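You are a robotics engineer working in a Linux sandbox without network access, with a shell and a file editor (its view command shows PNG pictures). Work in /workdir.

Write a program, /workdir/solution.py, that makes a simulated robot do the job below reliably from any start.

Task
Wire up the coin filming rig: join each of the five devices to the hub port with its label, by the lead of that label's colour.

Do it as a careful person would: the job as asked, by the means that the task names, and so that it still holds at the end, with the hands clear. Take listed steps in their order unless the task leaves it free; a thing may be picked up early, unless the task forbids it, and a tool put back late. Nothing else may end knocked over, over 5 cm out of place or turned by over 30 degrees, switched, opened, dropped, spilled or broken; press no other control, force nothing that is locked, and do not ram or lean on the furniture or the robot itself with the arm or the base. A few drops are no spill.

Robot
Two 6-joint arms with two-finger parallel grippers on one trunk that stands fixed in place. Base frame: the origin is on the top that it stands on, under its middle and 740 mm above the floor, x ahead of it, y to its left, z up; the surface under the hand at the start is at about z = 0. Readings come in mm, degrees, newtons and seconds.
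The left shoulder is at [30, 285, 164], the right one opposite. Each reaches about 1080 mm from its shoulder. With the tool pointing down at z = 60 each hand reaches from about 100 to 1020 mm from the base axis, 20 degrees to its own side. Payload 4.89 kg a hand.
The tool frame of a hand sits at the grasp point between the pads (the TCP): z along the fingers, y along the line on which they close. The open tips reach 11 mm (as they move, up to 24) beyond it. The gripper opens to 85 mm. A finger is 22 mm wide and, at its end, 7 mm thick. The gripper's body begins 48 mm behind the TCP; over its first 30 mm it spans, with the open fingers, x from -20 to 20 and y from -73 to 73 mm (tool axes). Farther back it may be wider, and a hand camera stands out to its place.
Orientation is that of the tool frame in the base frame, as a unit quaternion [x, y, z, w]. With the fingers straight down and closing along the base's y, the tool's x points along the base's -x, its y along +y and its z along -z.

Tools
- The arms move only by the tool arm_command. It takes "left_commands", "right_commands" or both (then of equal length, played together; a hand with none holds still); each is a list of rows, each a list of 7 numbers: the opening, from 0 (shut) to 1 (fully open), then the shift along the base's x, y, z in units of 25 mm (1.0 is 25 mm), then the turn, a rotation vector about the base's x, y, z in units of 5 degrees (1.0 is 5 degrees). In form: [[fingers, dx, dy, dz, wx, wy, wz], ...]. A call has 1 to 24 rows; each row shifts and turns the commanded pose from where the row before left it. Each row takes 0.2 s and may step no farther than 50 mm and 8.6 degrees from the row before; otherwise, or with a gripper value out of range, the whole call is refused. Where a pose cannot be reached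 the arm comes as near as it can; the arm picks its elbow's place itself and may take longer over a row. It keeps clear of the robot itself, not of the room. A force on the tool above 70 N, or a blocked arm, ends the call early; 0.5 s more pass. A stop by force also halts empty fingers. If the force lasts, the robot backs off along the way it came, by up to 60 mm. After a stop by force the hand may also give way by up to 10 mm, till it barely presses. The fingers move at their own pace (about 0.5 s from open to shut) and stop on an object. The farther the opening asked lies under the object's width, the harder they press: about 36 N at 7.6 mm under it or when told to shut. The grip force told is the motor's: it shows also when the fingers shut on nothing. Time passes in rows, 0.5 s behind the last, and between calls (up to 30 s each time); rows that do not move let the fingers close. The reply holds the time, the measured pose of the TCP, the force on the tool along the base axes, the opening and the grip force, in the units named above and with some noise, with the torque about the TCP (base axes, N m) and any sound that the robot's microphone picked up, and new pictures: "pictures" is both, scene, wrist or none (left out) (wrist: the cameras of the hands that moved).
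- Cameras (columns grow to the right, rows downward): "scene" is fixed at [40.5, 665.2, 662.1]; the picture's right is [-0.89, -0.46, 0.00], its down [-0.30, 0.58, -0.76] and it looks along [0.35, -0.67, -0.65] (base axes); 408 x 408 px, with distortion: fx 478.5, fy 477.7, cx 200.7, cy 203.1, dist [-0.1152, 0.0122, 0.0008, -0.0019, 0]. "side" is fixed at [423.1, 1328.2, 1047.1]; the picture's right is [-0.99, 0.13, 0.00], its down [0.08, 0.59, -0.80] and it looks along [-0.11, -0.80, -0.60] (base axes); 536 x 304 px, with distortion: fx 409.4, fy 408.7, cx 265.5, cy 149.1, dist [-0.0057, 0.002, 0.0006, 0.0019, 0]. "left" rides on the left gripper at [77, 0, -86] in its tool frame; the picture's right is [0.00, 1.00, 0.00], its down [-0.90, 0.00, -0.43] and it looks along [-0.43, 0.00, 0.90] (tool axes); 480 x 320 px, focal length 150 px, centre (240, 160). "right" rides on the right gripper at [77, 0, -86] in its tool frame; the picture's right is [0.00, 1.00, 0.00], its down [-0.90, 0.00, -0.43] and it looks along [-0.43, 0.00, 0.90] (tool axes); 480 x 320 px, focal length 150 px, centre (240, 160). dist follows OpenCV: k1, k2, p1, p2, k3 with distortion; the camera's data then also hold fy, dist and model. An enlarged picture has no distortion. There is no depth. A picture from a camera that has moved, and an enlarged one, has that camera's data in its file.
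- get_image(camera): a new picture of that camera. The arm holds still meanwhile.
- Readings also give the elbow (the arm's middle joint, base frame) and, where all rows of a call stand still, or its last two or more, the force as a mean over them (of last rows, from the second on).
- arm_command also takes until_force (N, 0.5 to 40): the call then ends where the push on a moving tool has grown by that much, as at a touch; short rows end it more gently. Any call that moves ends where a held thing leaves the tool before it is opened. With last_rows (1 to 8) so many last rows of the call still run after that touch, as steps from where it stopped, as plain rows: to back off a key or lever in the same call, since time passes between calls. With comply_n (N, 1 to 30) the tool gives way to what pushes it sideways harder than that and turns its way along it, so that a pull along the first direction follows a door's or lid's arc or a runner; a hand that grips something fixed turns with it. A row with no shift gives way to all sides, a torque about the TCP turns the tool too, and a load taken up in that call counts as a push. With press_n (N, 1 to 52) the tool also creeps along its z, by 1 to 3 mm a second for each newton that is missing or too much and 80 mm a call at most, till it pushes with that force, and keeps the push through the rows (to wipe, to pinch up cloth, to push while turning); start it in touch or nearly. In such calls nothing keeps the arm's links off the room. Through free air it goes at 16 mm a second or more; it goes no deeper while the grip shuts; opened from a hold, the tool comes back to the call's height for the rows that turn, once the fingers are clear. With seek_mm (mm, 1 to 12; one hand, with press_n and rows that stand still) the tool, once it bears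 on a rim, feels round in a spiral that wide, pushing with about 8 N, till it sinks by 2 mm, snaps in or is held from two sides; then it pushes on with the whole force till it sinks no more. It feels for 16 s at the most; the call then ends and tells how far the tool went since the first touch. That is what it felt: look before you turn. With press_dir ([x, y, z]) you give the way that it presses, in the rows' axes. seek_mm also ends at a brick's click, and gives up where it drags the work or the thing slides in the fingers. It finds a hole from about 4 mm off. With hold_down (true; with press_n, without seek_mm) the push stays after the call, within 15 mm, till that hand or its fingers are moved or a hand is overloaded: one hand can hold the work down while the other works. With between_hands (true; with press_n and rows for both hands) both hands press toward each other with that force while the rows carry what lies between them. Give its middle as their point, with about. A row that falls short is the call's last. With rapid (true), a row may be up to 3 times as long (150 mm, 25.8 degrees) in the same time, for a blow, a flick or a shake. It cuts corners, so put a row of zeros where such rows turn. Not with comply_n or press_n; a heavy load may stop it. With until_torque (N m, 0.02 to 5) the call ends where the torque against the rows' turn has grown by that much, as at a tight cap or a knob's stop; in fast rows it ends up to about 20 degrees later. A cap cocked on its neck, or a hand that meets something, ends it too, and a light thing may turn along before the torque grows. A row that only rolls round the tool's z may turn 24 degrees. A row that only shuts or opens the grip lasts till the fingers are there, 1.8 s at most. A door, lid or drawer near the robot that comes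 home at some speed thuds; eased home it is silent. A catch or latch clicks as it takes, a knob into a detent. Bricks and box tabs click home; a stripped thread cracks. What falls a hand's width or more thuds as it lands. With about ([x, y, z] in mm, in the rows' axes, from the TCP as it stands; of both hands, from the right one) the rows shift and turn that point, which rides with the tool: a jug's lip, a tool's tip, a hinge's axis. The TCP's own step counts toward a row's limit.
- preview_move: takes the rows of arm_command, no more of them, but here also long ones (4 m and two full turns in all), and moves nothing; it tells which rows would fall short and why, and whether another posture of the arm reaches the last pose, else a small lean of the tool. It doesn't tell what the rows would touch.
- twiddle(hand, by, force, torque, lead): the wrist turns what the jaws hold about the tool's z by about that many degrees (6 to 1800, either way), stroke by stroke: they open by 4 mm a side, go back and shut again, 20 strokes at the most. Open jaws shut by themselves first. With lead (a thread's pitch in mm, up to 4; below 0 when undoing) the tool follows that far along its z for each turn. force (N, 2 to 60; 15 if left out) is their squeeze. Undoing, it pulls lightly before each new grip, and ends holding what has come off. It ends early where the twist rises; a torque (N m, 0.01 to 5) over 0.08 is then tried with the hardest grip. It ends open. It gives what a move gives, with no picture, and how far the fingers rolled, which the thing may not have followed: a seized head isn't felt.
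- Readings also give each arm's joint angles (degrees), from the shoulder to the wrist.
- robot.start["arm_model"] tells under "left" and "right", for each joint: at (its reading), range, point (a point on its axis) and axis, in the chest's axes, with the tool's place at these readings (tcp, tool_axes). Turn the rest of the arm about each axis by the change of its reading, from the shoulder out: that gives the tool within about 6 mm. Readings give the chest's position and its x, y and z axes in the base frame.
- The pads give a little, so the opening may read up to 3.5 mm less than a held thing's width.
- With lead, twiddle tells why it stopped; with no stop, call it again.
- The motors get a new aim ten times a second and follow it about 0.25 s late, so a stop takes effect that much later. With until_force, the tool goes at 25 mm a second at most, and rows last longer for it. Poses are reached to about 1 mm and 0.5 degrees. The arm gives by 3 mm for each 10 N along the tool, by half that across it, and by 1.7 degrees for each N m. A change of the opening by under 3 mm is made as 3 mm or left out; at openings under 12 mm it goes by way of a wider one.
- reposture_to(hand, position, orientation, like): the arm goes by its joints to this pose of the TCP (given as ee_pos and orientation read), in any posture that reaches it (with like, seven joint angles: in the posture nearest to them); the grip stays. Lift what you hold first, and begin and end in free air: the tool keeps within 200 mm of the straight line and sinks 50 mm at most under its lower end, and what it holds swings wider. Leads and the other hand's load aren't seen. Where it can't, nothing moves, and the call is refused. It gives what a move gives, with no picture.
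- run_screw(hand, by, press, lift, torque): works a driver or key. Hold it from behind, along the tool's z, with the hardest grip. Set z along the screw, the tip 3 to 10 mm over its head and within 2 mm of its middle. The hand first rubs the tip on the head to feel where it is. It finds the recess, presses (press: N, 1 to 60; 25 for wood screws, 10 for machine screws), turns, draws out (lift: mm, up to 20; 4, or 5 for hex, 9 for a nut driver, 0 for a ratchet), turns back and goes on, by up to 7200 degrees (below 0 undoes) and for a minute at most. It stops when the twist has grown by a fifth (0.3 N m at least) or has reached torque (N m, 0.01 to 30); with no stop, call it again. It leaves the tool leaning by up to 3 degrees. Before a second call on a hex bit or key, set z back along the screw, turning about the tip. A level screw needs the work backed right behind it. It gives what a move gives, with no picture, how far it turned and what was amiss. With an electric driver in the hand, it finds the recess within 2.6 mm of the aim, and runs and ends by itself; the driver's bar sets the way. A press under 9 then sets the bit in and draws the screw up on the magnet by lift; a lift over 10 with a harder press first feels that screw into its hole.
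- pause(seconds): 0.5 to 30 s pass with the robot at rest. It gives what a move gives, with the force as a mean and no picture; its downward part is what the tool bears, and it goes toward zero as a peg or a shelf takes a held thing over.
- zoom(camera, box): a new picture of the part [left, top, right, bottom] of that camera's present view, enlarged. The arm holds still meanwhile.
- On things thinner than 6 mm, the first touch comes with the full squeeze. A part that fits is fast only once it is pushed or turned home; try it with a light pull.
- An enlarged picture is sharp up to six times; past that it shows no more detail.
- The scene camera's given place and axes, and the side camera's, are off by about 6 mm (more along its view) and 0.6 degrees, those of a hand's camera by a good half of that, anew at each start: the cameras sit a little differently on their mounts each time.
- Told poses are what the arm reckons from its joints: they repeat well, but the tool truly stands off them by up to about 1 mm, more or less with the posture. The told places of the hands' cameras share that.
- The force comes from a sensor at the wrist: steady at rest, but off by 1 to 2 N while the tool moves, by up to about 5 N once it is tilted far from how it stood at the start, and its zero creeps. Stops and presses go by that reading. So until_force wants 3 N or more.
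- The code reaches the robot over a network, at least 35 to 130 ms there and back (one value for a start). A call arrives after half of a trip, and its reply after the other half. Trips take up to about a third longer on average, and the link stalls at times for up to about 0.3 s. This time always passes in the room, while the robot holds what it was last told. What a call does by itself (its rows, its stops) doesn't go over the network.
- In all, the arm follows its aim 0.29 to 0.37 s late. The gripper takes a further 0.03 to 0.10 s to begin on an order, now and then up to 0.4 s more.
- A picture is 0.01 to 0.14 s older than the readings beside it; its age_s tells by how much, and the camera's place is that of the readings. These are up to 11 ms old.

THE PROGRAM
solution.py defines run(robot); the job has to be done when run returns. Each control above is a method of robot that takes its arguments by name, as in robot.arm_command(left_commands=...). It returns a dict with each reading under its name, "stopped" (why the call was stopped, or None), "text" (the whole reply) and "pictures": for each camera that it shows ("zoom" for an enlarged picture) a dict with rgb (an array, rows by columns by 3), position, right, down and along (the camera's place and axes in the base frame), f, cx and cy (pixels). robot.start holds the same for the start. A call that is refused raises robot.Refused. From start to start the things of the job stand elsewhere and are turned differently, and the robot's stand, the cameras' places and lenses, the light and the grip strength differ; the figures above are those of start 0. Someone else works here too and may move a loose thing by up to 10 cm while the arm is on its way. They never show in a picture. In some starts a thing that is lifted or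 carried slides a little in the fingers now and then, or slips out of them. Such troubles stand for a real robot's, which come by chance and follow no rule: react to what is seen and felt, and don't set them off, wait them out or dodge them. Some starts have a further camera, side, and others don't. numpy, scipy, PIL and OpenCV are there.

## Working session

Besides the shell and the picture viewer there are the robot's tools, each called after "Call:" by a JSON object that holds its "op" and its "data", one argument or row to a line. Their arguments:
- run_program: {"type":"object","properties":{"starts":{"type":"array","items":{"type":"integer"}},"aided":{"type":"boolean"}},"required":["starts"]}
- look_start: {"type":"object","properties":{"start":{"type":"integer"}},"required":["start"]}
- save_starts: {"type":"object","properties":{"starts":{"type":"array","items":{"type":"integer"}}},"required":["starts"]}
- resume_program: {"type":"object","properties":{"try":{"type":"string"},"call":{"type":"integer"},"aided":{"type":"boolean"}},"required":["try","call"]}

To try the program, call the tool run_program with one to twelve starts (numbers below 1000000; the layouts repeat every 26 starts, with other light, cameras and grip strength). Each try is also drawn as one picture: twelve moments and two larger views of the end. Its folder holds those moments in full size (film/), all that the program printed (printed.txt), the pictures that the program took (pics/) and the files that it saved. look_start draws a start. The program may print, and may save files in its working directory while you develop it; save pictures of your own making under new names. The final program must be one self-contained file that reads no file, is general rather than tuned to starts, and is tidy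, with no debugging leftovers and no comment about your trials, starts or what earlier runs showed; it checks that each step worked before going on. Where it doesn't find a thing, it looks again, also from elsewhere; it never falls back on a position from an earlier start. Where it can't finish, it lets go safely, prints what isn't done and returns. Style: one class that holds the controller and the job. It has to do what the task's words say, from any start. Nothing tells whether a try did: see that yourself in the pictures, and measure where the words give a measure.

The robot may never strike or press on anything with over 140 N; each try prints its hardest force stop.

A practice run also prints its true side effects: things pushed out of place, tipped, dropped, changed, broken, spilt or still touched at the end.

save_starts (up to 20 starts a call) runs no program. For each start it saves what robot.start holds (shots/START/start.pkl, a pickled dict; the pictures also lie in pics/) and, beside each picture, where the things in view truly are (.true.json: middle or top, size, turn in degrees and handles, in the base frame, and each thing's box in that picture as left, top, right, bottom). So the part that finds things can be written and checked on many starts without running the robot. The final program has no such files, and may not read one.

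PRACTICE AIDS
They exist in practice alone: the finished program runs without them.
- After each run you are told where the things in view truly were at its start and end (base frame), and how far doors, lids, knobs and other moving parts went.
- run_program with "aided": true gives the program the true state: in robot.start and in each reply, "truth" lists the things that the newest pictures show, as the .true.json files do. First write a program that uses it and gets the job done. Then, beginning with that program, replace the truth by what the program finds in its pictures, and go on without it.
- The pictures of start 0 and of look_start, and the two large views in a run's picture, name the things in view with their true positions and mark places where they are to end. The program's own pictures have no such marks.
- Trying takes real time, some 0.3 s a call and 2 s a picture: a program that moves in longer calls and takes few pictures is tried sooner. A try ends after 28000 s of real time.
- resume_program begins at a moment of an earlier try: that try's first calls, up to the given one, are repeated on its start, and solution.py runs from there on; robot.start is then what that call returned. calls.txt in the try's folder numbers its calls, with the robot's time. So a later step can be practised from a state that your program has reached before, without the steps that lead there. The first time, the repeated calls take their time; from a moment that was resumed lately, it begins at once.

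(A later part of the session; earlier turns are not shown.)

```bash
cd /workdir && cat src/f_work.py
```

```text
    # ------------------------------------------------------------------ handling a plug

    def roomiest(self, hand, poses):
        """The first of these poses that leaves the arm good room, else the one that leaves most."""
        return poses[np.argmax(np.minimum(self.clearance(hand, poses, self.pose[OTHER[hand]]), MARGIN))]

    def raised(self, hand, pose, height):
        """A pose up to this much higher, as far as that leaves the arm room."""
        return self.roomiest(hand, pose + np.outer([1, 0.5, 0], self.shift(z=height)))

    def grip_pose(self, step, pose):
        """The hand pose that takes what lies at this pose, following its tilt as far as the arm can."""
        for share in (1, 0.5, 0):
            goal = self.beside(pose * [1, 1, 1, 1, 0, share], step.grasp)
            goal[2] = max(goal[2], self.lowest(step.width, goal))
            if self.clearance(step.hand, goal, step.park, step.name)[0] >= 0:
                return goal
        raise RuntimeError(f"the {step.colour} lead lies out of reach")

    def fit_tilted(self, views, step, pose, quality):
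        """Given a poor fit of a plug, a clearly better one with its tail held up by its lead, if there is one."""
        if quality > 0.8:
            return pose, quality
        tilts = np.outer(np.linspace(8, 50, 40), self.shift(z=0.2, pitch=1))
        guesses = step.pose + tilts + self.random.normal(0, [5, 6, 0, 18, 0, 0], tilts.shape)
        best = max((self.fit_plug(views, step.colour, guess, TILTED, (5, 3, 2, 1.2, 0.8)) for guess in guesses),
                   key=lambda fit: fit[1])
        self.note("tilted", quality, *best)
        return best if best[1] > max(quality + 0.15, 0.7) else (pose, quality)

    def measure_plug(self, step):
        """Bring the hand over a plug, looking at it from two places on the way."""
        hand, colour, level = step.hand, step.colour, step.pose[2]

        def laid(pose):
            return self.fit_plug(views, colour, np.r_[pose[:2], level, pose[3], 0, 0], LYING)

        hovers = [self.beside(step.pose, step.grasp + self.shift(x, side * y, 55, pitch=pitch))
                  for y in (70, 45, 20) for x, pitch in ((0, 5), (20, 10), (-20, 0)) for side in (-1, 1)]
        self.travel(hand, self.roomiest(hand, hovers))
        views = [self.look(hand, step.pose, 90)]
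        guesses = self.beside(step.pose, [self.shift(x, y) for x in (0, -6, 6) for y in (0, -6, 6)])
        pose, quality = max((laid(self.fit_plug(views, colour, guess, LOOSE)[0]) for guess in guesses),
                            key=lambda fit: fit[1] - 0.01 * self.unlikeness(fit[0], step.pose))
        if quality < 0.5:
            pose, quality = self.fit_tilted(views, step, pose, quality)
        if quality > 0.3:
            self.travel(hand, self.grip_pose(step, pose) + self.shift(z=25))
            views.append(self.look(hand, pose, 70))
            pose, quality = self.fit_tilted(views, step, *self.fit_plug(views, colour, pose, LOOSE))
            self.note("loose", pose, quality)
            if pose[2] < level + 1.3 and (np.abs(pose[4:]) < 4).all():
                pose, quality = laid(pose)
        if quality < 0.6:
            self.note("lost", pose, quality)
            raise RuntimeError(f"the {colour} plug is not as it was seen")
        step.pose = pose * [1, 1, 1, 1, 0, 1]
        self.note("plug", step.pose, quality)

    def measure_lead(self, step):
        """Bring the hand over a stretch of lead and look where exactly that lies."""
        self.travel(step.hand, self.beside(step.pose, step.grasp) + self.shift(z=45))
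        view = self.look(step.hand, step.pose, 130)
        image = cv2.GaussianBlur(self.likeness(view.rgb, step.colour), (0, 0), 2) / LEAST_RELIEF[step.colour]
        offsets = np.array([self.shift(y=y, yaw=yaw) for y in range(-14, 15) for yaw in (0, -12, 12, -24, 24)])
        options, strips = self.beside(step.pose, offsets), np.mgrid[-12:13:3, -6:7:6, -3:-2].T[0]
        level = self.sample(image, self.project(view, np.array([self.place(strips, pose) for pose in options])))
        ridge = np.nan_to_num(level[:, 1] - level[:, ::2].max(1))
        shares = np.clip(ridge, 0, 1).mean(1)
        best = np.argmax(shares + 0.1 * np.clip(ridge, 0, 3).mean(1) - 0.01 * np.abs(offsets[:, 1]))
        if shares[best] < 0.5:
            raise RuntimeError(f"the {step.colour} lead is not as it was seen")
        step.pose = options[best]

    def take(self, step):
        """Close the fingers on a plug's housing or on a lead; above other leads, if some lie there."""
        hand, width = step.hand, step.width
        self.travel(OTHER[hand], step.park)
        self.opening[hand] = wide = max(width, 9) + 2 * FINGER_GAP
        (self.measure_plug if width > CORD else self.measure_lead)(step)
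        goal = self.grip_pose(step, step.pose)
        self.settle(hand, goal + self.shift(z=14))
        if not self.play({hand: self.eased(hand, [self.pose[hand] - self.shift(z=14)], 4)}, until_force=6):
            self.note("blocked", self.measured(hand)[2] - goal[2])
            if self.pose[hand][2] > goal[2] + CORD + 0.5:
                raise RuntimeError(f"something lies beside the {step.colour} lead")
            self.move(hand, self.pose[hand] + self.shift(z=0.7))
        if self.grip(hand, 0) > width + 2 and width > CORD:
            self.note("pinched", self.state[hand + "_opening"])
            self.grip(hand, wide)
            self.move(hand, goal + self.shift(z=CORD - 0.5))
            self.grip(hand, 0)
        if not -3.5 < self.state[hand + "_opening"] - width < 2:
            self.note("opening", self.state[hand + "_opening"])
            raise RuntimeError(f"the fingers have not closed on the {step.colour} lead as they should")
        step.held = self.offset(self.measured(hand, goal[3]), step.pose) * [1, 0, 1, 0, 0, 1]

    def lay_down(self, step, pose):
        """Carry what the hand holds to a pose on the bench."""
        goal = self.beside(pose, step.grasp)
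        self.carry(step.hand, goal + self.shift(z=25))
        self.play({step.hand: self.eased(step.hand, [goal + self.shift(z=1)], 5)}, until_force=6)

    def lay_aside(self, step):
        """Move a plug or a lead to a handier place."""
        self.take(step)
        self.move(step.hand, self.pose[step.hand] + self.shift(z=25), step=15.0, until_force=6)
        self.lay_down(step, step.goal - self.shift(z=25))
        self.misses.append((step.colour, step.pose))
        self.let_go(step)

    def ends_in_hand(self, step):
        """How far the hand's camera sees the two ends of the held housing from where they should be."""
        expected = self.beside(self.measured(step.hand), step.held)
        view = self.look(step.hand, expected, 70)
        pose, _ = self.fit_plug([view], step.colour, expected, HELD)
        ends = np.array([[HOUSING_LENGTH, 0, HOUSING_HEIGHT]]) * [[0.5], [-0.5]]
        rows = [self.project(view, self.place(ends, plug))[:, 1] for plug in (pose, expected)]
        return np.subtract(*rows) * self.pixel_size(view, expected[:3])

    def before_port(self, step, gap, side=0.0, rise=0.0):
        """The hand pose that holds the plug's tip this far in front of its port."""
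        plug = self.beside(self.seat(step.colour, step.name), self.shift(-gap - PLUGS[step.colour][2], side, rise))
        return self.beside(plug, self.offset(step.held, np.zeros(6)))

    def carry(self, hand, goal):
        """Carry a plug low over the bench, stopping if its lead catches."""
        self.travel(hand, goal, ceiling=CEILING, step=25.0, until_force=6)

    def measure_port(self, step):
        """Carry the plug to where the camera sees past it to the port, and measure the port."""
        hand, near = step.hand, np.sign(self.pose[step.hand][1] - self.port(step.colour, step.name)[1]) or 1
        for sides in ((near, -near), (-near, near)):
            stands = [self.before_port(step, gap, side * 68, 38) * [1, 1, 1, 1, 1, lean]
                      for lean, gap in ((1, 25), (1, 12), (0.5, 12), (0, 12), (1, 50)) for side in sides]
            stand = self.roomiest(hand, stands)
            self.carry(hand, self.raised(hand, stand, 30))
            self.move(hand, stand, step=15.0, until_force=6)
            port = self.port(step.colour, step.name)
            view = self.look(hand, port[:3] + [0, 0, 10], 110)
            pose, quality, _ = self.fit_ports(view, port, [0])
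            if quality < 0.75:
                ports = [port for port in self.spot_ports(view) if port[1] == step.colour]
                quality, _, pose = max(ports, key=lambda port: port[0], default=(0, None, None))
            if quality > 0.7:
                self.note("port", pose[:4], self.offset(port, pose)[[0, 1, 3]], quality)
                self.move_box(step.colour, step.name, pose)
                return
        raise RuntimeError(f"the {step.colour} port of the {BOXES[step.name][0]} is not where it was")

    def move_box(self, colour, name, port):
        """Take note that a port of a box now has this pose."""
        self.boxes[name] = self.beside(port, self.offset(self.port(colour, name), self.boxes[name]))

    def push(self, step, slowly=False, **options):
        """Push the plug along its port, and tell if it snapped in. Its box may slide back to the rail."""
        hand, port, before = step.hand, self.port(step.colour, step.name), len(self.heard)
        far = 17 if slowly else self.to_rail(step.colour, step.name) + PLUGS[step.colour][2] + 25
        goal = self.pose[hand] + far * self.shift(*self.axes(port)[:, 0])
        for _ in range(4):
            rows = self.way([self.pose[hand], goal], 0.75 if slowly else 3.0)[1:]
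            self.play({hand: rows}, until_force=35 if slowly else 30, **options)
            if "limit" not in str(self.state["stopped"]):
                break
        self.note("pushed", self.offset(self.seat(step.colour, step.name), self.beside(self.measured(hand), step.held)), self.heard[before:], self.state[hand + "_wrist_force"])
        return "snap" in self.heard[before:].rpartition("pop")[2]

    def is_entered(self, step):
        """Whether the plug's tip is in the port; it then can't be lowered."""
        hand = step.hand
        self.move(hand, self.pose[hand] - self.shift(*self.axes(self.port(step.colour, step.name))[:, 0]))
        start = self.pose[hand]
        entered = not self.play({hand: self.way([start, start - self.shift(z=5)], 0.5)[1:]}, until_force=5)
        self.note("entered", entered, self.measured(hand)[2] - start[2], self.state[hand + "_wrist_force"])
        self.move(hand, self.pose[hand] + self.shift(z=0.5) if entered else start)
        return entered

    def plug_in(self, step):
        """Take a plug to its port and push it home, trying a little lower and higher if need be."""
        hand, colour, name = step.hand, step.colour, step.name
        self.take(step)
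        first = self.ends_in_hand(step)
        self.move(hand, self.raised(hand, self.pose[hand] + self.shift(z=45), 35), step=15.0, until_force=6)
        for rise in (0, 1.5, -1.5):
            self.measure_port(step)
            ends = self.ends_in_hand(step)
            self.note("slip", ends - first, first)
            if np.minimum(np.abs(ends - first), np.abs(ends)).max() > (1.3 if rise else 2.2):
                raise RuntimeError(f"the {colour} plug has slid in the fingers")
            self.move(hand, self.before_port(step, 5, rise=30), self.before_port(step, 5, rise=rise),
                      step=20.0, until_force=6)
            self.settle(hand, self.before_port(step, 3, rise=rise))
            snapped = self.push(step)
            entered = snapped or self.is_entered(step)
            if snapped or (entered and (self.push(step, True) or self.push(step, True, comply_n=4))):
                return self.leave_in_port(step)
            self.move(hand, self.before_port(step, 5, rise=rise), step=10.0)
            if entered and self.is_entered(step):
                # The plug is stuck and its box has come along: put that back, to be pressed again.
                self.note("stuck")
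                self.push(step)
                self.in_doubt = True
                return self.leave_in_port(step)
            self.move(hand, self.before_port(step, 5, rise=30), step=10.0)
            if entered:
                break
        raise RuntimeError(f"the {colour} plug does not go into the {BOXES[name][0]}")

    def leave_in_port(self, step):
        """Let go of a plug that has been pushed home, and take note of where its box has slid."""
        port = self.port(step.colour, step.name)
        slid = self.offset(self.seat(step.colour, step.name), self.beside(self.measured(step.hand), step.held))
        back = max(min(slid[0], self.to_rail(step.colour, step.name)) - 1, 0)
        self.move_box(step.colour, step.name, self.beside(port, self.shift(back, slid[1])))
        self.filled.add((step.colour, step.name))
        self.let_go(step)

    def press_again(self, step):
        """Take a plug that stands out of its port or askew, straighten it and push it home."""
        self.pressed.append((step.colour, step.name))
        self.in_doubt = True
        self.take(step)
        straight = self.before_port(step, 2 - PLUGS[step.colour][2])
        self.play({step.hand: self.way([self.pose[step.hand], straight], 1.0, 2.0)[1:]}, until_force=15)
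        if not self.push(step):
            self.push(step, True)
        self.leave_in_port(step)

    def let_go(self, step):
        """Open the fingers a little and draw the hand up."""
        step.held = None
        self.grip(step.hand, max(step.width, self.state[step.hand + "_opening"], 10) + 2 * FINGER_GAP)
        here, other = self.pose[step.hand], self.pose[OTHER[step.hand]]
        ahead = self.shift(*self.axes(here * [0, 0, 0, 1, 0, 0])[:, 0])
        ways = [[here + first * ahead, here + last * ahead + self.shift(z=50)]
                for first, last in ((0, 0), (-8, -8), (-16, -16), (0, 15), (-16, -30))]
        rooms = [self.clearance(step.hand, self.way([here, *way], 5)[-9:], other).min() for way in ways]
        self.move(step.hand, *ways[np.argmax(np.minimum(rooms, 12))], step=15.0)

    def put_back(self, step):
        """After a setback, lay a plug that is still held back where it lay, and let go."""
        hand = step.hand
        if step.held is not None and self.state[hand + "_opening"] > 1.5:
            try:
                self.lay_down(step, step.pose)
            except RuntimeError:
                self.play({hand: self.eased(hand, [np.r_[self.pose[hand][:2], 8, self.pose[hand][3:]]], 5)},
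                          until_force=6)
        if step.held is not None or self.pose[hand][2] < 25:
            self.let_go(step)

    # ------------------------------------------------------------------ the job

    def prepare(self):
        """Raise the hands, find the boxes and calibrate both cameras on the hub."""
        self.move_both({hand: [self.shift(*self.pose[hand][:2], max(self.pose[hand][2], 320)),
                               self.home(hand) + self.shift(z=70)] for hand in HANDS})
        self.find_boxes()
        for hand in HANDS:
            any(self.calibrate(hand, rise) for rise in (0, 20, 45))
            self.travel(hand, self.home(hand))
        self.find_boxes()
        self.note({k[0]: v[[0, 1, 3]].round().astype(int).tolist() for k, v in self.boxes.items()}, self.bench, self.calibrated)

    def next_step(self):
        """Take stock and say what to do next; None if nothing is to be seen that can be done."""
        self.go_home()
        if self.in_doubt or "pop" in self.heard or not any(map(self.free_ports, COLOURS)):
            self.inspect()
            self.go_home()
        step = next(filter(None, (self.press_step(*port) for port in sorted(self.ajar)
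                                  if self.pressed.count(port) < 5)), None)
        if step or not any(map(self.free_ports, COLOURS)):
            return step
        charts = [self.look_round(hand) for hand in HANDS]
        plugs = self.loose_plugs(charts)
        begun = {colour for colour in COLOURS if len(self.free_ports(colour)) == 1}
        if begun <= {plug.colour for plug in plugs if self.misses_near(plug.colour, plug.pose) < 3}:
            step = self.choose(plugs)
        if step is None:
            charts += [self.look_from_elsewhere(hand) for hand in HANDS]
            step = self.choose(self.loose_plugs(charts) + self.loose_ends(charts))
        return step

    def undone(self):
        """The ports that have no plug home in them."""
        return [(colour, name) for colour in COLOURS for name in (colour, "hub")
                if (colour, name) not in self.filled - self.ajar]

    def attempt(self, action, *arguments):
        """Do something, and tell whether it went without a setback."""
        try:
            action(*arguments)
        except (RuntimeError, ValueError, self.robot.Refused) as setback:
            self.note("SETBACK", setback)
            print(f"Setback: {setback}.")
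            self.in_doubt = True
            return False
        return True

    def rise(self):
        """Open the fingers and draw each hand straight up."""
        for hand in HANDS:
            self.grip(hand, max(self.state[hand + "_opening"], 27))
            if self.pose[hand][2] < 200:
                self.move(hand, self.pose[hand] + self.shift(z=40), step=15.0, until_force=15)

    def clear_hands(self):
        """Bring both hands up and away from the rig."""
        for _ in range(3):
            if self.attempt(self.go_home):
                return
            self.attempt(self.rise)

    def advance(self):
        """Take the next step; after a setback, put down what is held."""
        step = self.next_step()
        if step:
            self.idle = 0
            if not self.attempt(step.action, step):
                self.misses.append((step.colour, step.pose))
                self.put_back(step)

    def work(self):
        """Do the job, and say what is left of it."""
        if any(self.attempt(self.prepare) for _ in range(3)):
            self.in_doubt = False
            for _ in range(80):
                self.idle += 1
                if not self.attempt(self.advance):
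                    self.clear_hands()
                if self.idle >= (4 if self.undone() or self.in_doubt else 1):
                    break
        self.clear_hands()
        self.note("filled", 10 - len(self.undone()))
        for colour, name in self.undone():
            print(f"Not done: the {colour} lead is not home in the {BOXES[name][0]}.")
```

```bash
cd /workdir && cat src/a_head.py src/b_geom.py src/b_move.py
```

```text
"""Wire up the coin filming rig.

Each of the five leads goes from the hub port with its colour to the device with the same label.
Everything is found with the hand cameras. Lengths are in mm, angles in degrees, forces in N.

A pose is [x, y, z, yaw, roll, pitch]. A plug's pose is that of the middle of its housing, a
box's that of the middle of its front at port height; their x axis is the way a plug goes in.
A hand's pose is that of the point between its fingertips; with no roll and pitch the fingers
point straight down, and its camera rides behind it.
"""
from types import SimpleNamespace

import cv2
import numpy as np
from scipy import ndimage
from scipy.optimize import least_squares
from scipy.spatial.distance import cdist
from scipy.spatial.transform import Rotation

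HANDS = ("left", "right")
OTHER = {"left": "right", "right": "left"}
SIDE = {"left": 1, "right": -1}
DOWN = np.diag([-1.0, 1.0, -1.0])       # tool axes of a hand with no yaw, roll or pitch
FINGERTIP = 23.6                        # beyond the TCP, with the fingers nearly shut
BENCH = (480, 620)                      # how far ahead and to each side leads are looked for

# Plugs: housing width, rounding of its edges, length of the metal tip.
PLUGS = {"yellow": (12, 3.0, 10), "red": (12, 3.0, 14), "blue": (17, 1.3, 9),
         "white": (20, 1.3, 9), "green": (16, 1.3, 13)}
COLOURS = tuple(PLUGS)
HOUSING_LENGTH, HOUSING_HEIGHT = 26, 12
CORD, LEAD = 5, 480                     # thickness and length of a lead
PITCHES = (-25, -20, -15, -11, -8, -6, -4, -2, 0)      # of a hand that takes a plug to its port
HANDLE_PITCHES = (-35, -20, -10, 0, 10, 20, 35)        # of a hand that only moves a plug or a lead
CEILING = 140                           # how high a lead is carried at most
FINGER_GAP = 3.5                        # between a housing and each open finger
HUES = {"yellow": 48, "red": 5, "blue": 213, "green": 122}
HUE_SPREAD = {"yellow": 17, "red": 17, "blue": 35, "green": 40}
LEAST_RELIEF = {"yellow": 0.14, "red": 0.2, "blue": 0.15, "white": 0.17, "green": 0.12}

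# How far a plug's pose may be off a guess: along, across, up, yaw, roll, pitch.
LYING = np.array([5, 5, 0.3, 15, 1, 1])
LOOSE = np.array([5, 5, 2, 15, 8, 5])
TILTED = np.array([6, 6, 4, 20, 15, 15])
HELD = np.array([3, 0.3, 2, 0.7, 1, 4])
SEATED = np.array([5, 2, 0.1, 4, 1, 1])

# Boxes: name, half the width, usual distance along the row from the hub, and the block that holds
# what stands on it (from and to behind the front, half the width, from and to what height).
BOXES = {"yellow": ("ring light", 45, 360, (57, 84, 52, 60, 252)),
         "red": ("microphone", 40, 260, (48, 90, 20, 60, 193)),
         "blue": ("microscope", 43, 160, (22, 98, 20, 60, 211)),
         "hub": ("hub", 100, 0, (55, 95, 90, 60, 70)),
         "white": ("monitor", 65, -190, (62, 92, 74, 60, 182)),
         "green": ("video camera", 45, -330, (20, 98, 35, 178, 221))}
BOX_DEPTH, BOX_HEIGHT = 100, 60
PORT_HEIGHT, PORT_PITCH = 26, 38
PLATE, LABEL, LABEL_RISE = (30, 20.4), (34, 14), 20.4

# The room: walls, from the front of the row at the hub, and the camera mast between the arms.
BACK_WALL, SIDE_WALL = 310, -590
MAST_FOOT, MAST = ([-150, -45, 0], [55, 45, 110]), ([-250, -30, 0], [10, 30, 1000])
MARGIN, LEAST_ROOM = 18, 5              # what an arm keeps from everything: on its way, at work

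# The arms: foot of the left one, height of the shoulder, lengths of the links, sideways offset of
# the wrist, and the limits of the joints from the foot out.
FOOT, SHOULDER = np.array([60.0, 420.0, 0.0]), 164
UPPER_ARM, FOREARM, WRIST_LINK, HAND_LENGTH, WRIST_OFFSET = 425, 392, 100, 242, 134
JOINT_LIMITS = np.array([[-165, 165], [-90, 107], [12, 156], [-60, 265], [12, 165], [-172, 172]])
FOLD = 117.3                            # the elbow folds by this and a third of the next joint at most

# Balls that cover a hand, in the tool frame: x, y, z, radius. The first four are the fingers.
HAND_BALLS = np.array([
    [0, -13, 12, 11], [0, 13, 12, 11], [0, -17, -8, 13], [0, 17, -8, 13],
    [0, -34, -27, 12], [0, 34, -27, 12], [0, -44, -47, 12], [0, 44, -47, 12],
    [0, -52, -68, 14], [0, 52, -68, 14], [0, 0, -36, 19], [0, 0, -62, 30],
    [0, 0, -105, 41], [0, 0, -135, 39], [0, 0, -165, 39], [0, 0, -195, 42],
    [80, -14, -98, 24], [80, 14, -98, 24], [50, 0, -125, 25], [-44, 0, -93, 12], [-44, 0, -110, 12]])


class Wiring:
    """The controller of both arms and the job that they do."""

    def __init__(self, robot):
        self.robot = robot
        self.state = robot.start
        self.heard, self.in_doubt, self.idle = "", False, 0
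        self.boxes, self.slots = {}, {}
        self.calibrated, self.filled, self.ajar = set(), set(), set()
        self.misses, self.pressed, self.random = [], [], np.random.default_rng(0)
        self.bench = np.array([365.0, 60.0])
        self.pose = {hand: self.measured(hand) for hand in HANDS}
        self.opening = {hand: 85.0 for hand in HANDS}
        self.mount_error = {hand: np.zeros(6) for hand in HANDS}
        self.mount_place, self.mount_axes = {}, {}
        for hand in HANDS:
            picture = robot.start["pictures"][hand]
            axes = np.array([picture["right"], picture["down"], picture["along"]], float)
            tool = Rotation.from_quat(self.state[hand + "_orientation"]).as_matrix()
            self.mount_place[hand] = axes @ np.subtract(picture["position"], self.state[hand + "_ee_pos"])
            self.mount_axes[hand] = axes @ tool

    # ------------------------------------------------------------------ poses

    @staticmethod
    def shift(x=0.0, y=0.0, z=0.0, yaw=0.0, roll=0.0, pitch=0.0):
        return np.array([x, y, z, yaw, roll, pitch], float)

    @staticmethod
    def axes(pose):
        angles = np.array(pose, float)[..., 3:]
        turns = Rotation.from_euler("ZXY", angles.reshape(-1, 3), degrees=True)
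        return turns.as_matrix().reshape(*angles.shape, 3)

    @staticmethod
    def as_pose(point, axes, yaw_near=0.0):
        turns = Rotation.from_matrix(axes.reshape(-1, 3, 3))
        angles = turns.as_euler("ZXY", degrees=True).reshape(axes.shape[:-1])
        angles[..., 0] += 360 * np.round((yaw_near - angles[..., 0]) / 360)
        return np.concatenate([point, angles], -1)

    def place(self, points, pose):
        """Points given in the frame of a pose, in the base frame."""
        return np.asarray(points, float) @ self.axes(pose).T + np.asarray(pose, float)[:3]

    def beside(self, pose, offset):
        """The pose that has this offset, itself a pose, in the frame of another."""
        pose, offset, axes = np.asarray(pose), np.asarray(offset), self.axes(pose)
        return self.as_pose(pose[..., :3] + (axes @ offset[..., :3, None])[..., 0],
                            axes @ self.axes(offset), pose[..., 3] + offset[..., 3])

    def offset(self, pose, other):
        """Another pose in the frame of this one."""
        axes = self.axes(pose)
        return self.as_pose(np.subtract(other[:3], pose[:3]) @ axes, axes.T @ self.axes(other))

    def tool(self, poses):
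        """The TCP and the tool axes of hand poses."""
        axes = self.axes(poses) @ DOWN
        return np.asarray(poses, float)[..., :3] - FINGERTIP * axes[..., 2], axes

    def measured(self, hand, yaw_near=0.0):
        axes = Rotation.from_quat(self.state[hand + "_orientation"]).as_matrix()
        return self.as_pose(self.state[hand + "_ee_pos"] + FINGERTIP * axes[:, 2], axes @ DOWN, yaw_near)

    # ------------------------------------------------------------------ keeping clear

    def arm(self, hand, poses):
        """For hand poses: balls that cover the arm, their radii, and its joint angles.

        The right arm is the mirror image of the left. The angles are NaN out of reach.
        """
        mirror = np.array([1, SIDE[hand], 1])
        tcp, axes = self.tool(np.atleast_2d(poses) * [*mirror, SIDE[hand], SIDE[hand], 1])
        up, shoulder = np.array([0.0, 0.0, 1.0]), FOOT + [0, 0, SHOULDER]
        wrist = tcp - HAND_LENGTH * axes[..., 2]
        with np.errstate(invalid="ignore", divide="ignore"):
            x, y, z = (wrist - shoulder).T
            radius = np.sqrt(x ** 2 + y ** 2 - WRIST_OFFSET ** 2)
            pan = np.arctan2(y, x) + np.arctan2(WRIST_OFFSET, radius)
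            out = np.c_[np.cos(pan), np.sin(pan), 0 * pan]
            across = np.cross(up, out)
            bend = np.arccos(-np.sum(axes[..., 2] * across, 1))
            link = np.cross(axes[..., 2], across) / np.sin(bend)[:, None]
            slope = np.arctan2(np.sum(link * out, 1), link[:, 2])
            radius, z = radius - WRIST_LINK * np.sin(slope), z - WRIST_LINK * np.cos(slope)
            elbow = np.arccos((radius ** 2 + z ** 2 - UPPER_ARM ** 2 - FOREARM ** 2)
                              / (2 * UPPER_ARM * FOREARM))
            lift = np.arctan2(radius, z) - np.arctan2(FOREARM * np.sin(elbow),
                                                      UPPER_ARM + FOREARM * np.cos(elbow))
        spin = np.arctan2(-np.sum(link * axes[..., 1], 1), -np.sum(link * axes[..., 0], 1))
        joints = np.degrees(np.c_[-pan, lift, elbow, lift + elbow + np.pi / 2 - slope, bend, spin])
        top = shoulder + UPPER_ARM * (np.sin(lift)[:, None] * out + np.cos(lift)[:, None] * up)
        knee = wrist - WRIST_LINK * link
        tubes = [(FOOT + 60 * up + 0 * out, shoulder + 0 * out, 2, 70),
                 (shoulder - 70 * across, shoulder - 145 * across, 2, 66),
                 (shoulder - 138 * across, top - 138 * across, 9, 56),
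                 (top - 145 * across, top, 3, 66),
                 (top - 7 * across, knee + 127 * across, 9, 46),
                 (knee + 145 * across, knee - 15 * across, 4, 47),
                 (knee, wrist + 15 * link, 3, 47),
                 (wrist, wrist - 15 * axes[..., 2], 2, 47)]
        balls = [tcp[:, None] + np.einsum("nij,kj->nki", axes, HAND_BALLS[:, :3])]
        balls += [np.linspace(a, b, count, axis=1) for a, b, count, _ in tubes]
        radii = np.concatenate([HAND_BALLS[:, 3]] + [[size] * count for _, _, count, size in tubes])
        return np.concatenate(balls, 1) * mirror, radii, joints

    def clearance(self, hand, poses, other, touching=None, slid=0.0):
        """How far the arm keeps from everything at each pose, with the other hand at its own pose.

        Several poses of the other hand give a row for each. The fingers may touch the bench, and
        the box named by touching, which is taken to have slid back by so much. A degree to a
        joint's limit counts as 3 mm, out of reach as -100.
        """
        balls, radii, joints = self.arm(hand, poses)
        play = np.c_[joints - JOINT_LIMITS[:, 0], JOINT_LIMITS[:, 1] - joints,
                     FOLD + joints[:, 3] / 3 - joints[:, 2]].min(1)
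        unwound = np.abs(joints[:, 5] - joints[:, 0] - SIDE[hand] * np.atleast_2d(poses)[:, 3]) < 150
        allowed = unwound & (play > 0)
        balls = balls[allowed]
        x, y, z = np.moveaxis(balls, 2, 0)
        hand_part, foot = slice(len(HAND_BALLS)), slice(len(HAND_BALLS), len(HAND_BALLS) + 2)
        lowest = z + 5
        lowest[:, :4] = lowest[:, foot] = 1000
        gaps = [lowest, self.bench[0] + BACK_WALL - x, y - self.bench[1] - SIDE_WALL]

        def block(local, low, high):
            return np.linalg.norm(local - np.clip(local, low, high), axis=2)

        for name, box in self.boxes.items():
            _, half, _, (front, back, top_half, bottom, top) = BOXES[name]
            local = (balls - [*box[:2], 0]) @ self.axes(box) - [slid * (name == touching), 0, 0]
            low = block(local, [0, -half, 0], [BOX_DEPTH, half, BOX_HEIGHT])
            low[:, :4] += 30 * (name == touching)
            gaps += [low, block(local, [front, -top_half, bottom], [back, top_half, top])]
        gaps += [block(balls, *MAST_FOOT), block(balls, *MAST)]
        own = slice(foot.start, foot.start + 13)
        inner = np.linalg.norm(balls[:, hand_part, None] - balls[:, None, own], axis=3) - radii[own]
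        gaps = np.min(gaps, 0)
        gaps[:, hand_part] = np.minimum(gaps[:, hand_part], inner.min(2))
        others, sizes, _ = self.arm(OTHER[hand], other)
        sizes += 10
        sizes[own] += 14
        rooms = np.full((len(others), len(allowed)), -100.0)
        for room, centres in zip(rooms, others):
            apart = (cdist(balls.reshape(-1, 3), centres) - sizes).min(1).reshape(gaps.shape)
            room[allowed] = np.minimum((np.minimum(gaps, apart) - radii).min(1), 2 + 3 * play[allowed])
        return rooms if np.ndim(other) > 1 else rooms[0]

    def way(self, poses, step=25.0, turn=7.0):
        """Poses at even steps along the straight pieces between these."""
        way = [np.asarray(poses[0], float)]
        for a, b in zip(poses, poses[1:]):
            (tcp_a, tcp_b), (axes_a, axes_b) = self.tool([a, b])
            angle = max(np.degrees(Rotation.from_matrix(axes_b @ axes_a.T).magnitude()),
                        np.linalg.norm(np.subtract(b, a)[3:]))
            count = int(np.ceil(max(np.linalg.norm(tcp_b - tcp_a) / step, angle / turn, 1)))
            way += list(np.linspace(a, b, count + 1)[1:])
        return np.array(way)

    def route(self, hand, start, goal, other, ceiling=400, margin=MARGIN, rounds=1):
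        """Waypoints from start to goal that keep the arm clear, or None."""
        ends = self.clearance(hand, [start, goal], other)
        if ends[1] < 0:
            return None

        def is_clear(*poses):
            way = self.way(poses)
            wanted = np.minimum.reduce([
                np.full(len(way), margin),
                ends[0] - 2 + 0.1 * np.linalg.norm(way[:, :3] - start[:3], axis=1),
                ends[1] - 2 + 0.1 * np.linalg.norm(way[:, :3] - goal[:3], axis=1)])
            return (self.clearance(hand, way, other) >= wanted).all()

        if is_clear(start, goal):
            return [goal]
        # Two trees of clear ways grow through random stops, from the start and from the goal.
        random, trees = np.random.default_rng(0), ([[start]], [[goal]])
        for _ in range(rounds):
            stops = start + random.uniform(size=(200, 6)) * (goal - start)
            stops += random.uniform(size=(200, 1)) * random.normal(0, [100, 100, 0, 20, 0, 5], (200, 6))
            stops[:, 2] = random.uniform(60, ceiling, 200)
            stops = stops[self.clearance(hand, stops, other) > margin]
            for stop in stops[np.argsort(cdist(stops, [start, goal]).sum(1))]:
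                ways = []
                for tree in trees:
                    nearest = sorted(tree[1:], key=lambda way: np.linalg.norm(way[-1] - stop))[:2]
                    way = next((way for way in tree[:1] + nearest if is_clear(way[-1], stop)), None)
                    if way:
                        ways.append(way)
                        tree.append(way + [stop])
                if len(ways) == 2:
                    return ways[0][1:] + [stop] + ways[1][::-1]
        return None

    # ------------------------------------------------------------------ moving

    def play(self, ways, **options):
        """Send each hand along its poses, one to a row. Gives False if that ended early."""
        length = max(map(len, ways.values()))
        for first in range(0, length, 24):
            commands = {}
            for hand, way in ways.items():
                way = [self.pose[hand]] + [way[min(k, len(way) - 1)]
                                           for k in range(first, min(first + 24, length))]
                tcp, axes = self.tool(way)
                turns = Rotation.from_matrix(axes[1:] @ axes[:-1].transpose(0, 2, 1))
                commands[hand + "_commands"] = np.c_[
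                    np.full(len(way) - 1, self.opening[hand] / 85), np.diff(tcp, axis=0) / 25,
                    turns.as_rotvec(degrees=True) / 5].tolist()
                self.pose[hand] = np.array(way[-1], float)
            self.state = self.robot.arm_command(**commands, pictures="none", **options)
            self.heard += str(self.state.get("heard", ""))
            short = any("out of reach" in key for key in self.state)
            if self.state["stopped"] or short or "press_n" in options:
                for hand in ways:
                    self.pose[hand] = self.measured(hand, self.pose[hand][3])
                return False
        return True

    def eased(self, hand, points, step):
        """Rows through these waypoints that slow down at each."""
        rows, last = [], self.pose[hand]
        for point in points:
            if np.abs(point - last).max() > 0.01:
                way = self.way([last, point], step)
                rows += [*way[1:-1], 0.7 * point + 0.3 * way[-2], point]
            last = point
        return rows + [last]

    def move(self, hand, *points, step=40.0, **options):
        """Move a hand through free air, straight from waypoint to waypoint."""
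        if not self.play({hand: self.eased(hand, points, step)}, **options):
            raise RuntimeError(f"the {hand} arm was stopped on its way ({self.state['stopped']})")

    def travel(self, hand, goal, ceiling=400, **options):
        """Move a hand to a pose by a way that is clear."""
        if np.abs(goal - self.pose[hand]).max() < 0.1:
            return
        for margin, rounds in ((MARGIN, 1), (10, 1), (LEAST_ROOM, 4), (0, 8)):
            points = self.route(hand, self.pose[hand], goal, self.pose[OTHER[hand]], ceiling, margin, rounds)
            if points is not None:
                return self.move(hand, *points, **options)
        raise RuntimeError(f"the {hand} arm has no clear way")

    def settle(self, hand, goal):
        """Move a hand to a pose nearby and take out what it then still stands off."""
        self.move(hand, goal, step=15.0)
        error = goal - self.measured(hand, goal[3])
        if np.abs(error[:3]).max() > 0.25:
            self.move(hand, self.pose[hand] + np.clip(error, -2, 2))

    def grip(self, hand, opening):
        """Set the fingers and give the opening that they reach."""
        self.opening[hand] = opening
        self.play({hand: [self.pose[hand]] * 3})
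        return self.state[hand + "_opening"]

    def move_both(self, goals):
        """Move both hands straight, each within its own half of the bench."""
        if not self.play({hand: self.eased(hand, goals[hand], 40.0) for hand in goals}):
            raise RuntimeError(f"an arm was stopped on its way ({self.state['stopped']})")

    @staticmethod
    def home(hand, pitch=0.0):
        """The pose from which a hand looks over its half of the bench."""
        return np.array([270 - 1.5 * pitch, 286 * SIDE[hand], 246, 0, 0, pitch])

    @staticmethod
    def parking(hand):
        """Poses in which a hand is out of the other one's way."""
        return np.array([[x, y * SIDE[hand], z, 0, 0, 0] for x, y, z
                         in ((270, 286, 246), (380, 340, 340), (560, 300, 400), (290, -20, 440))], float)
```

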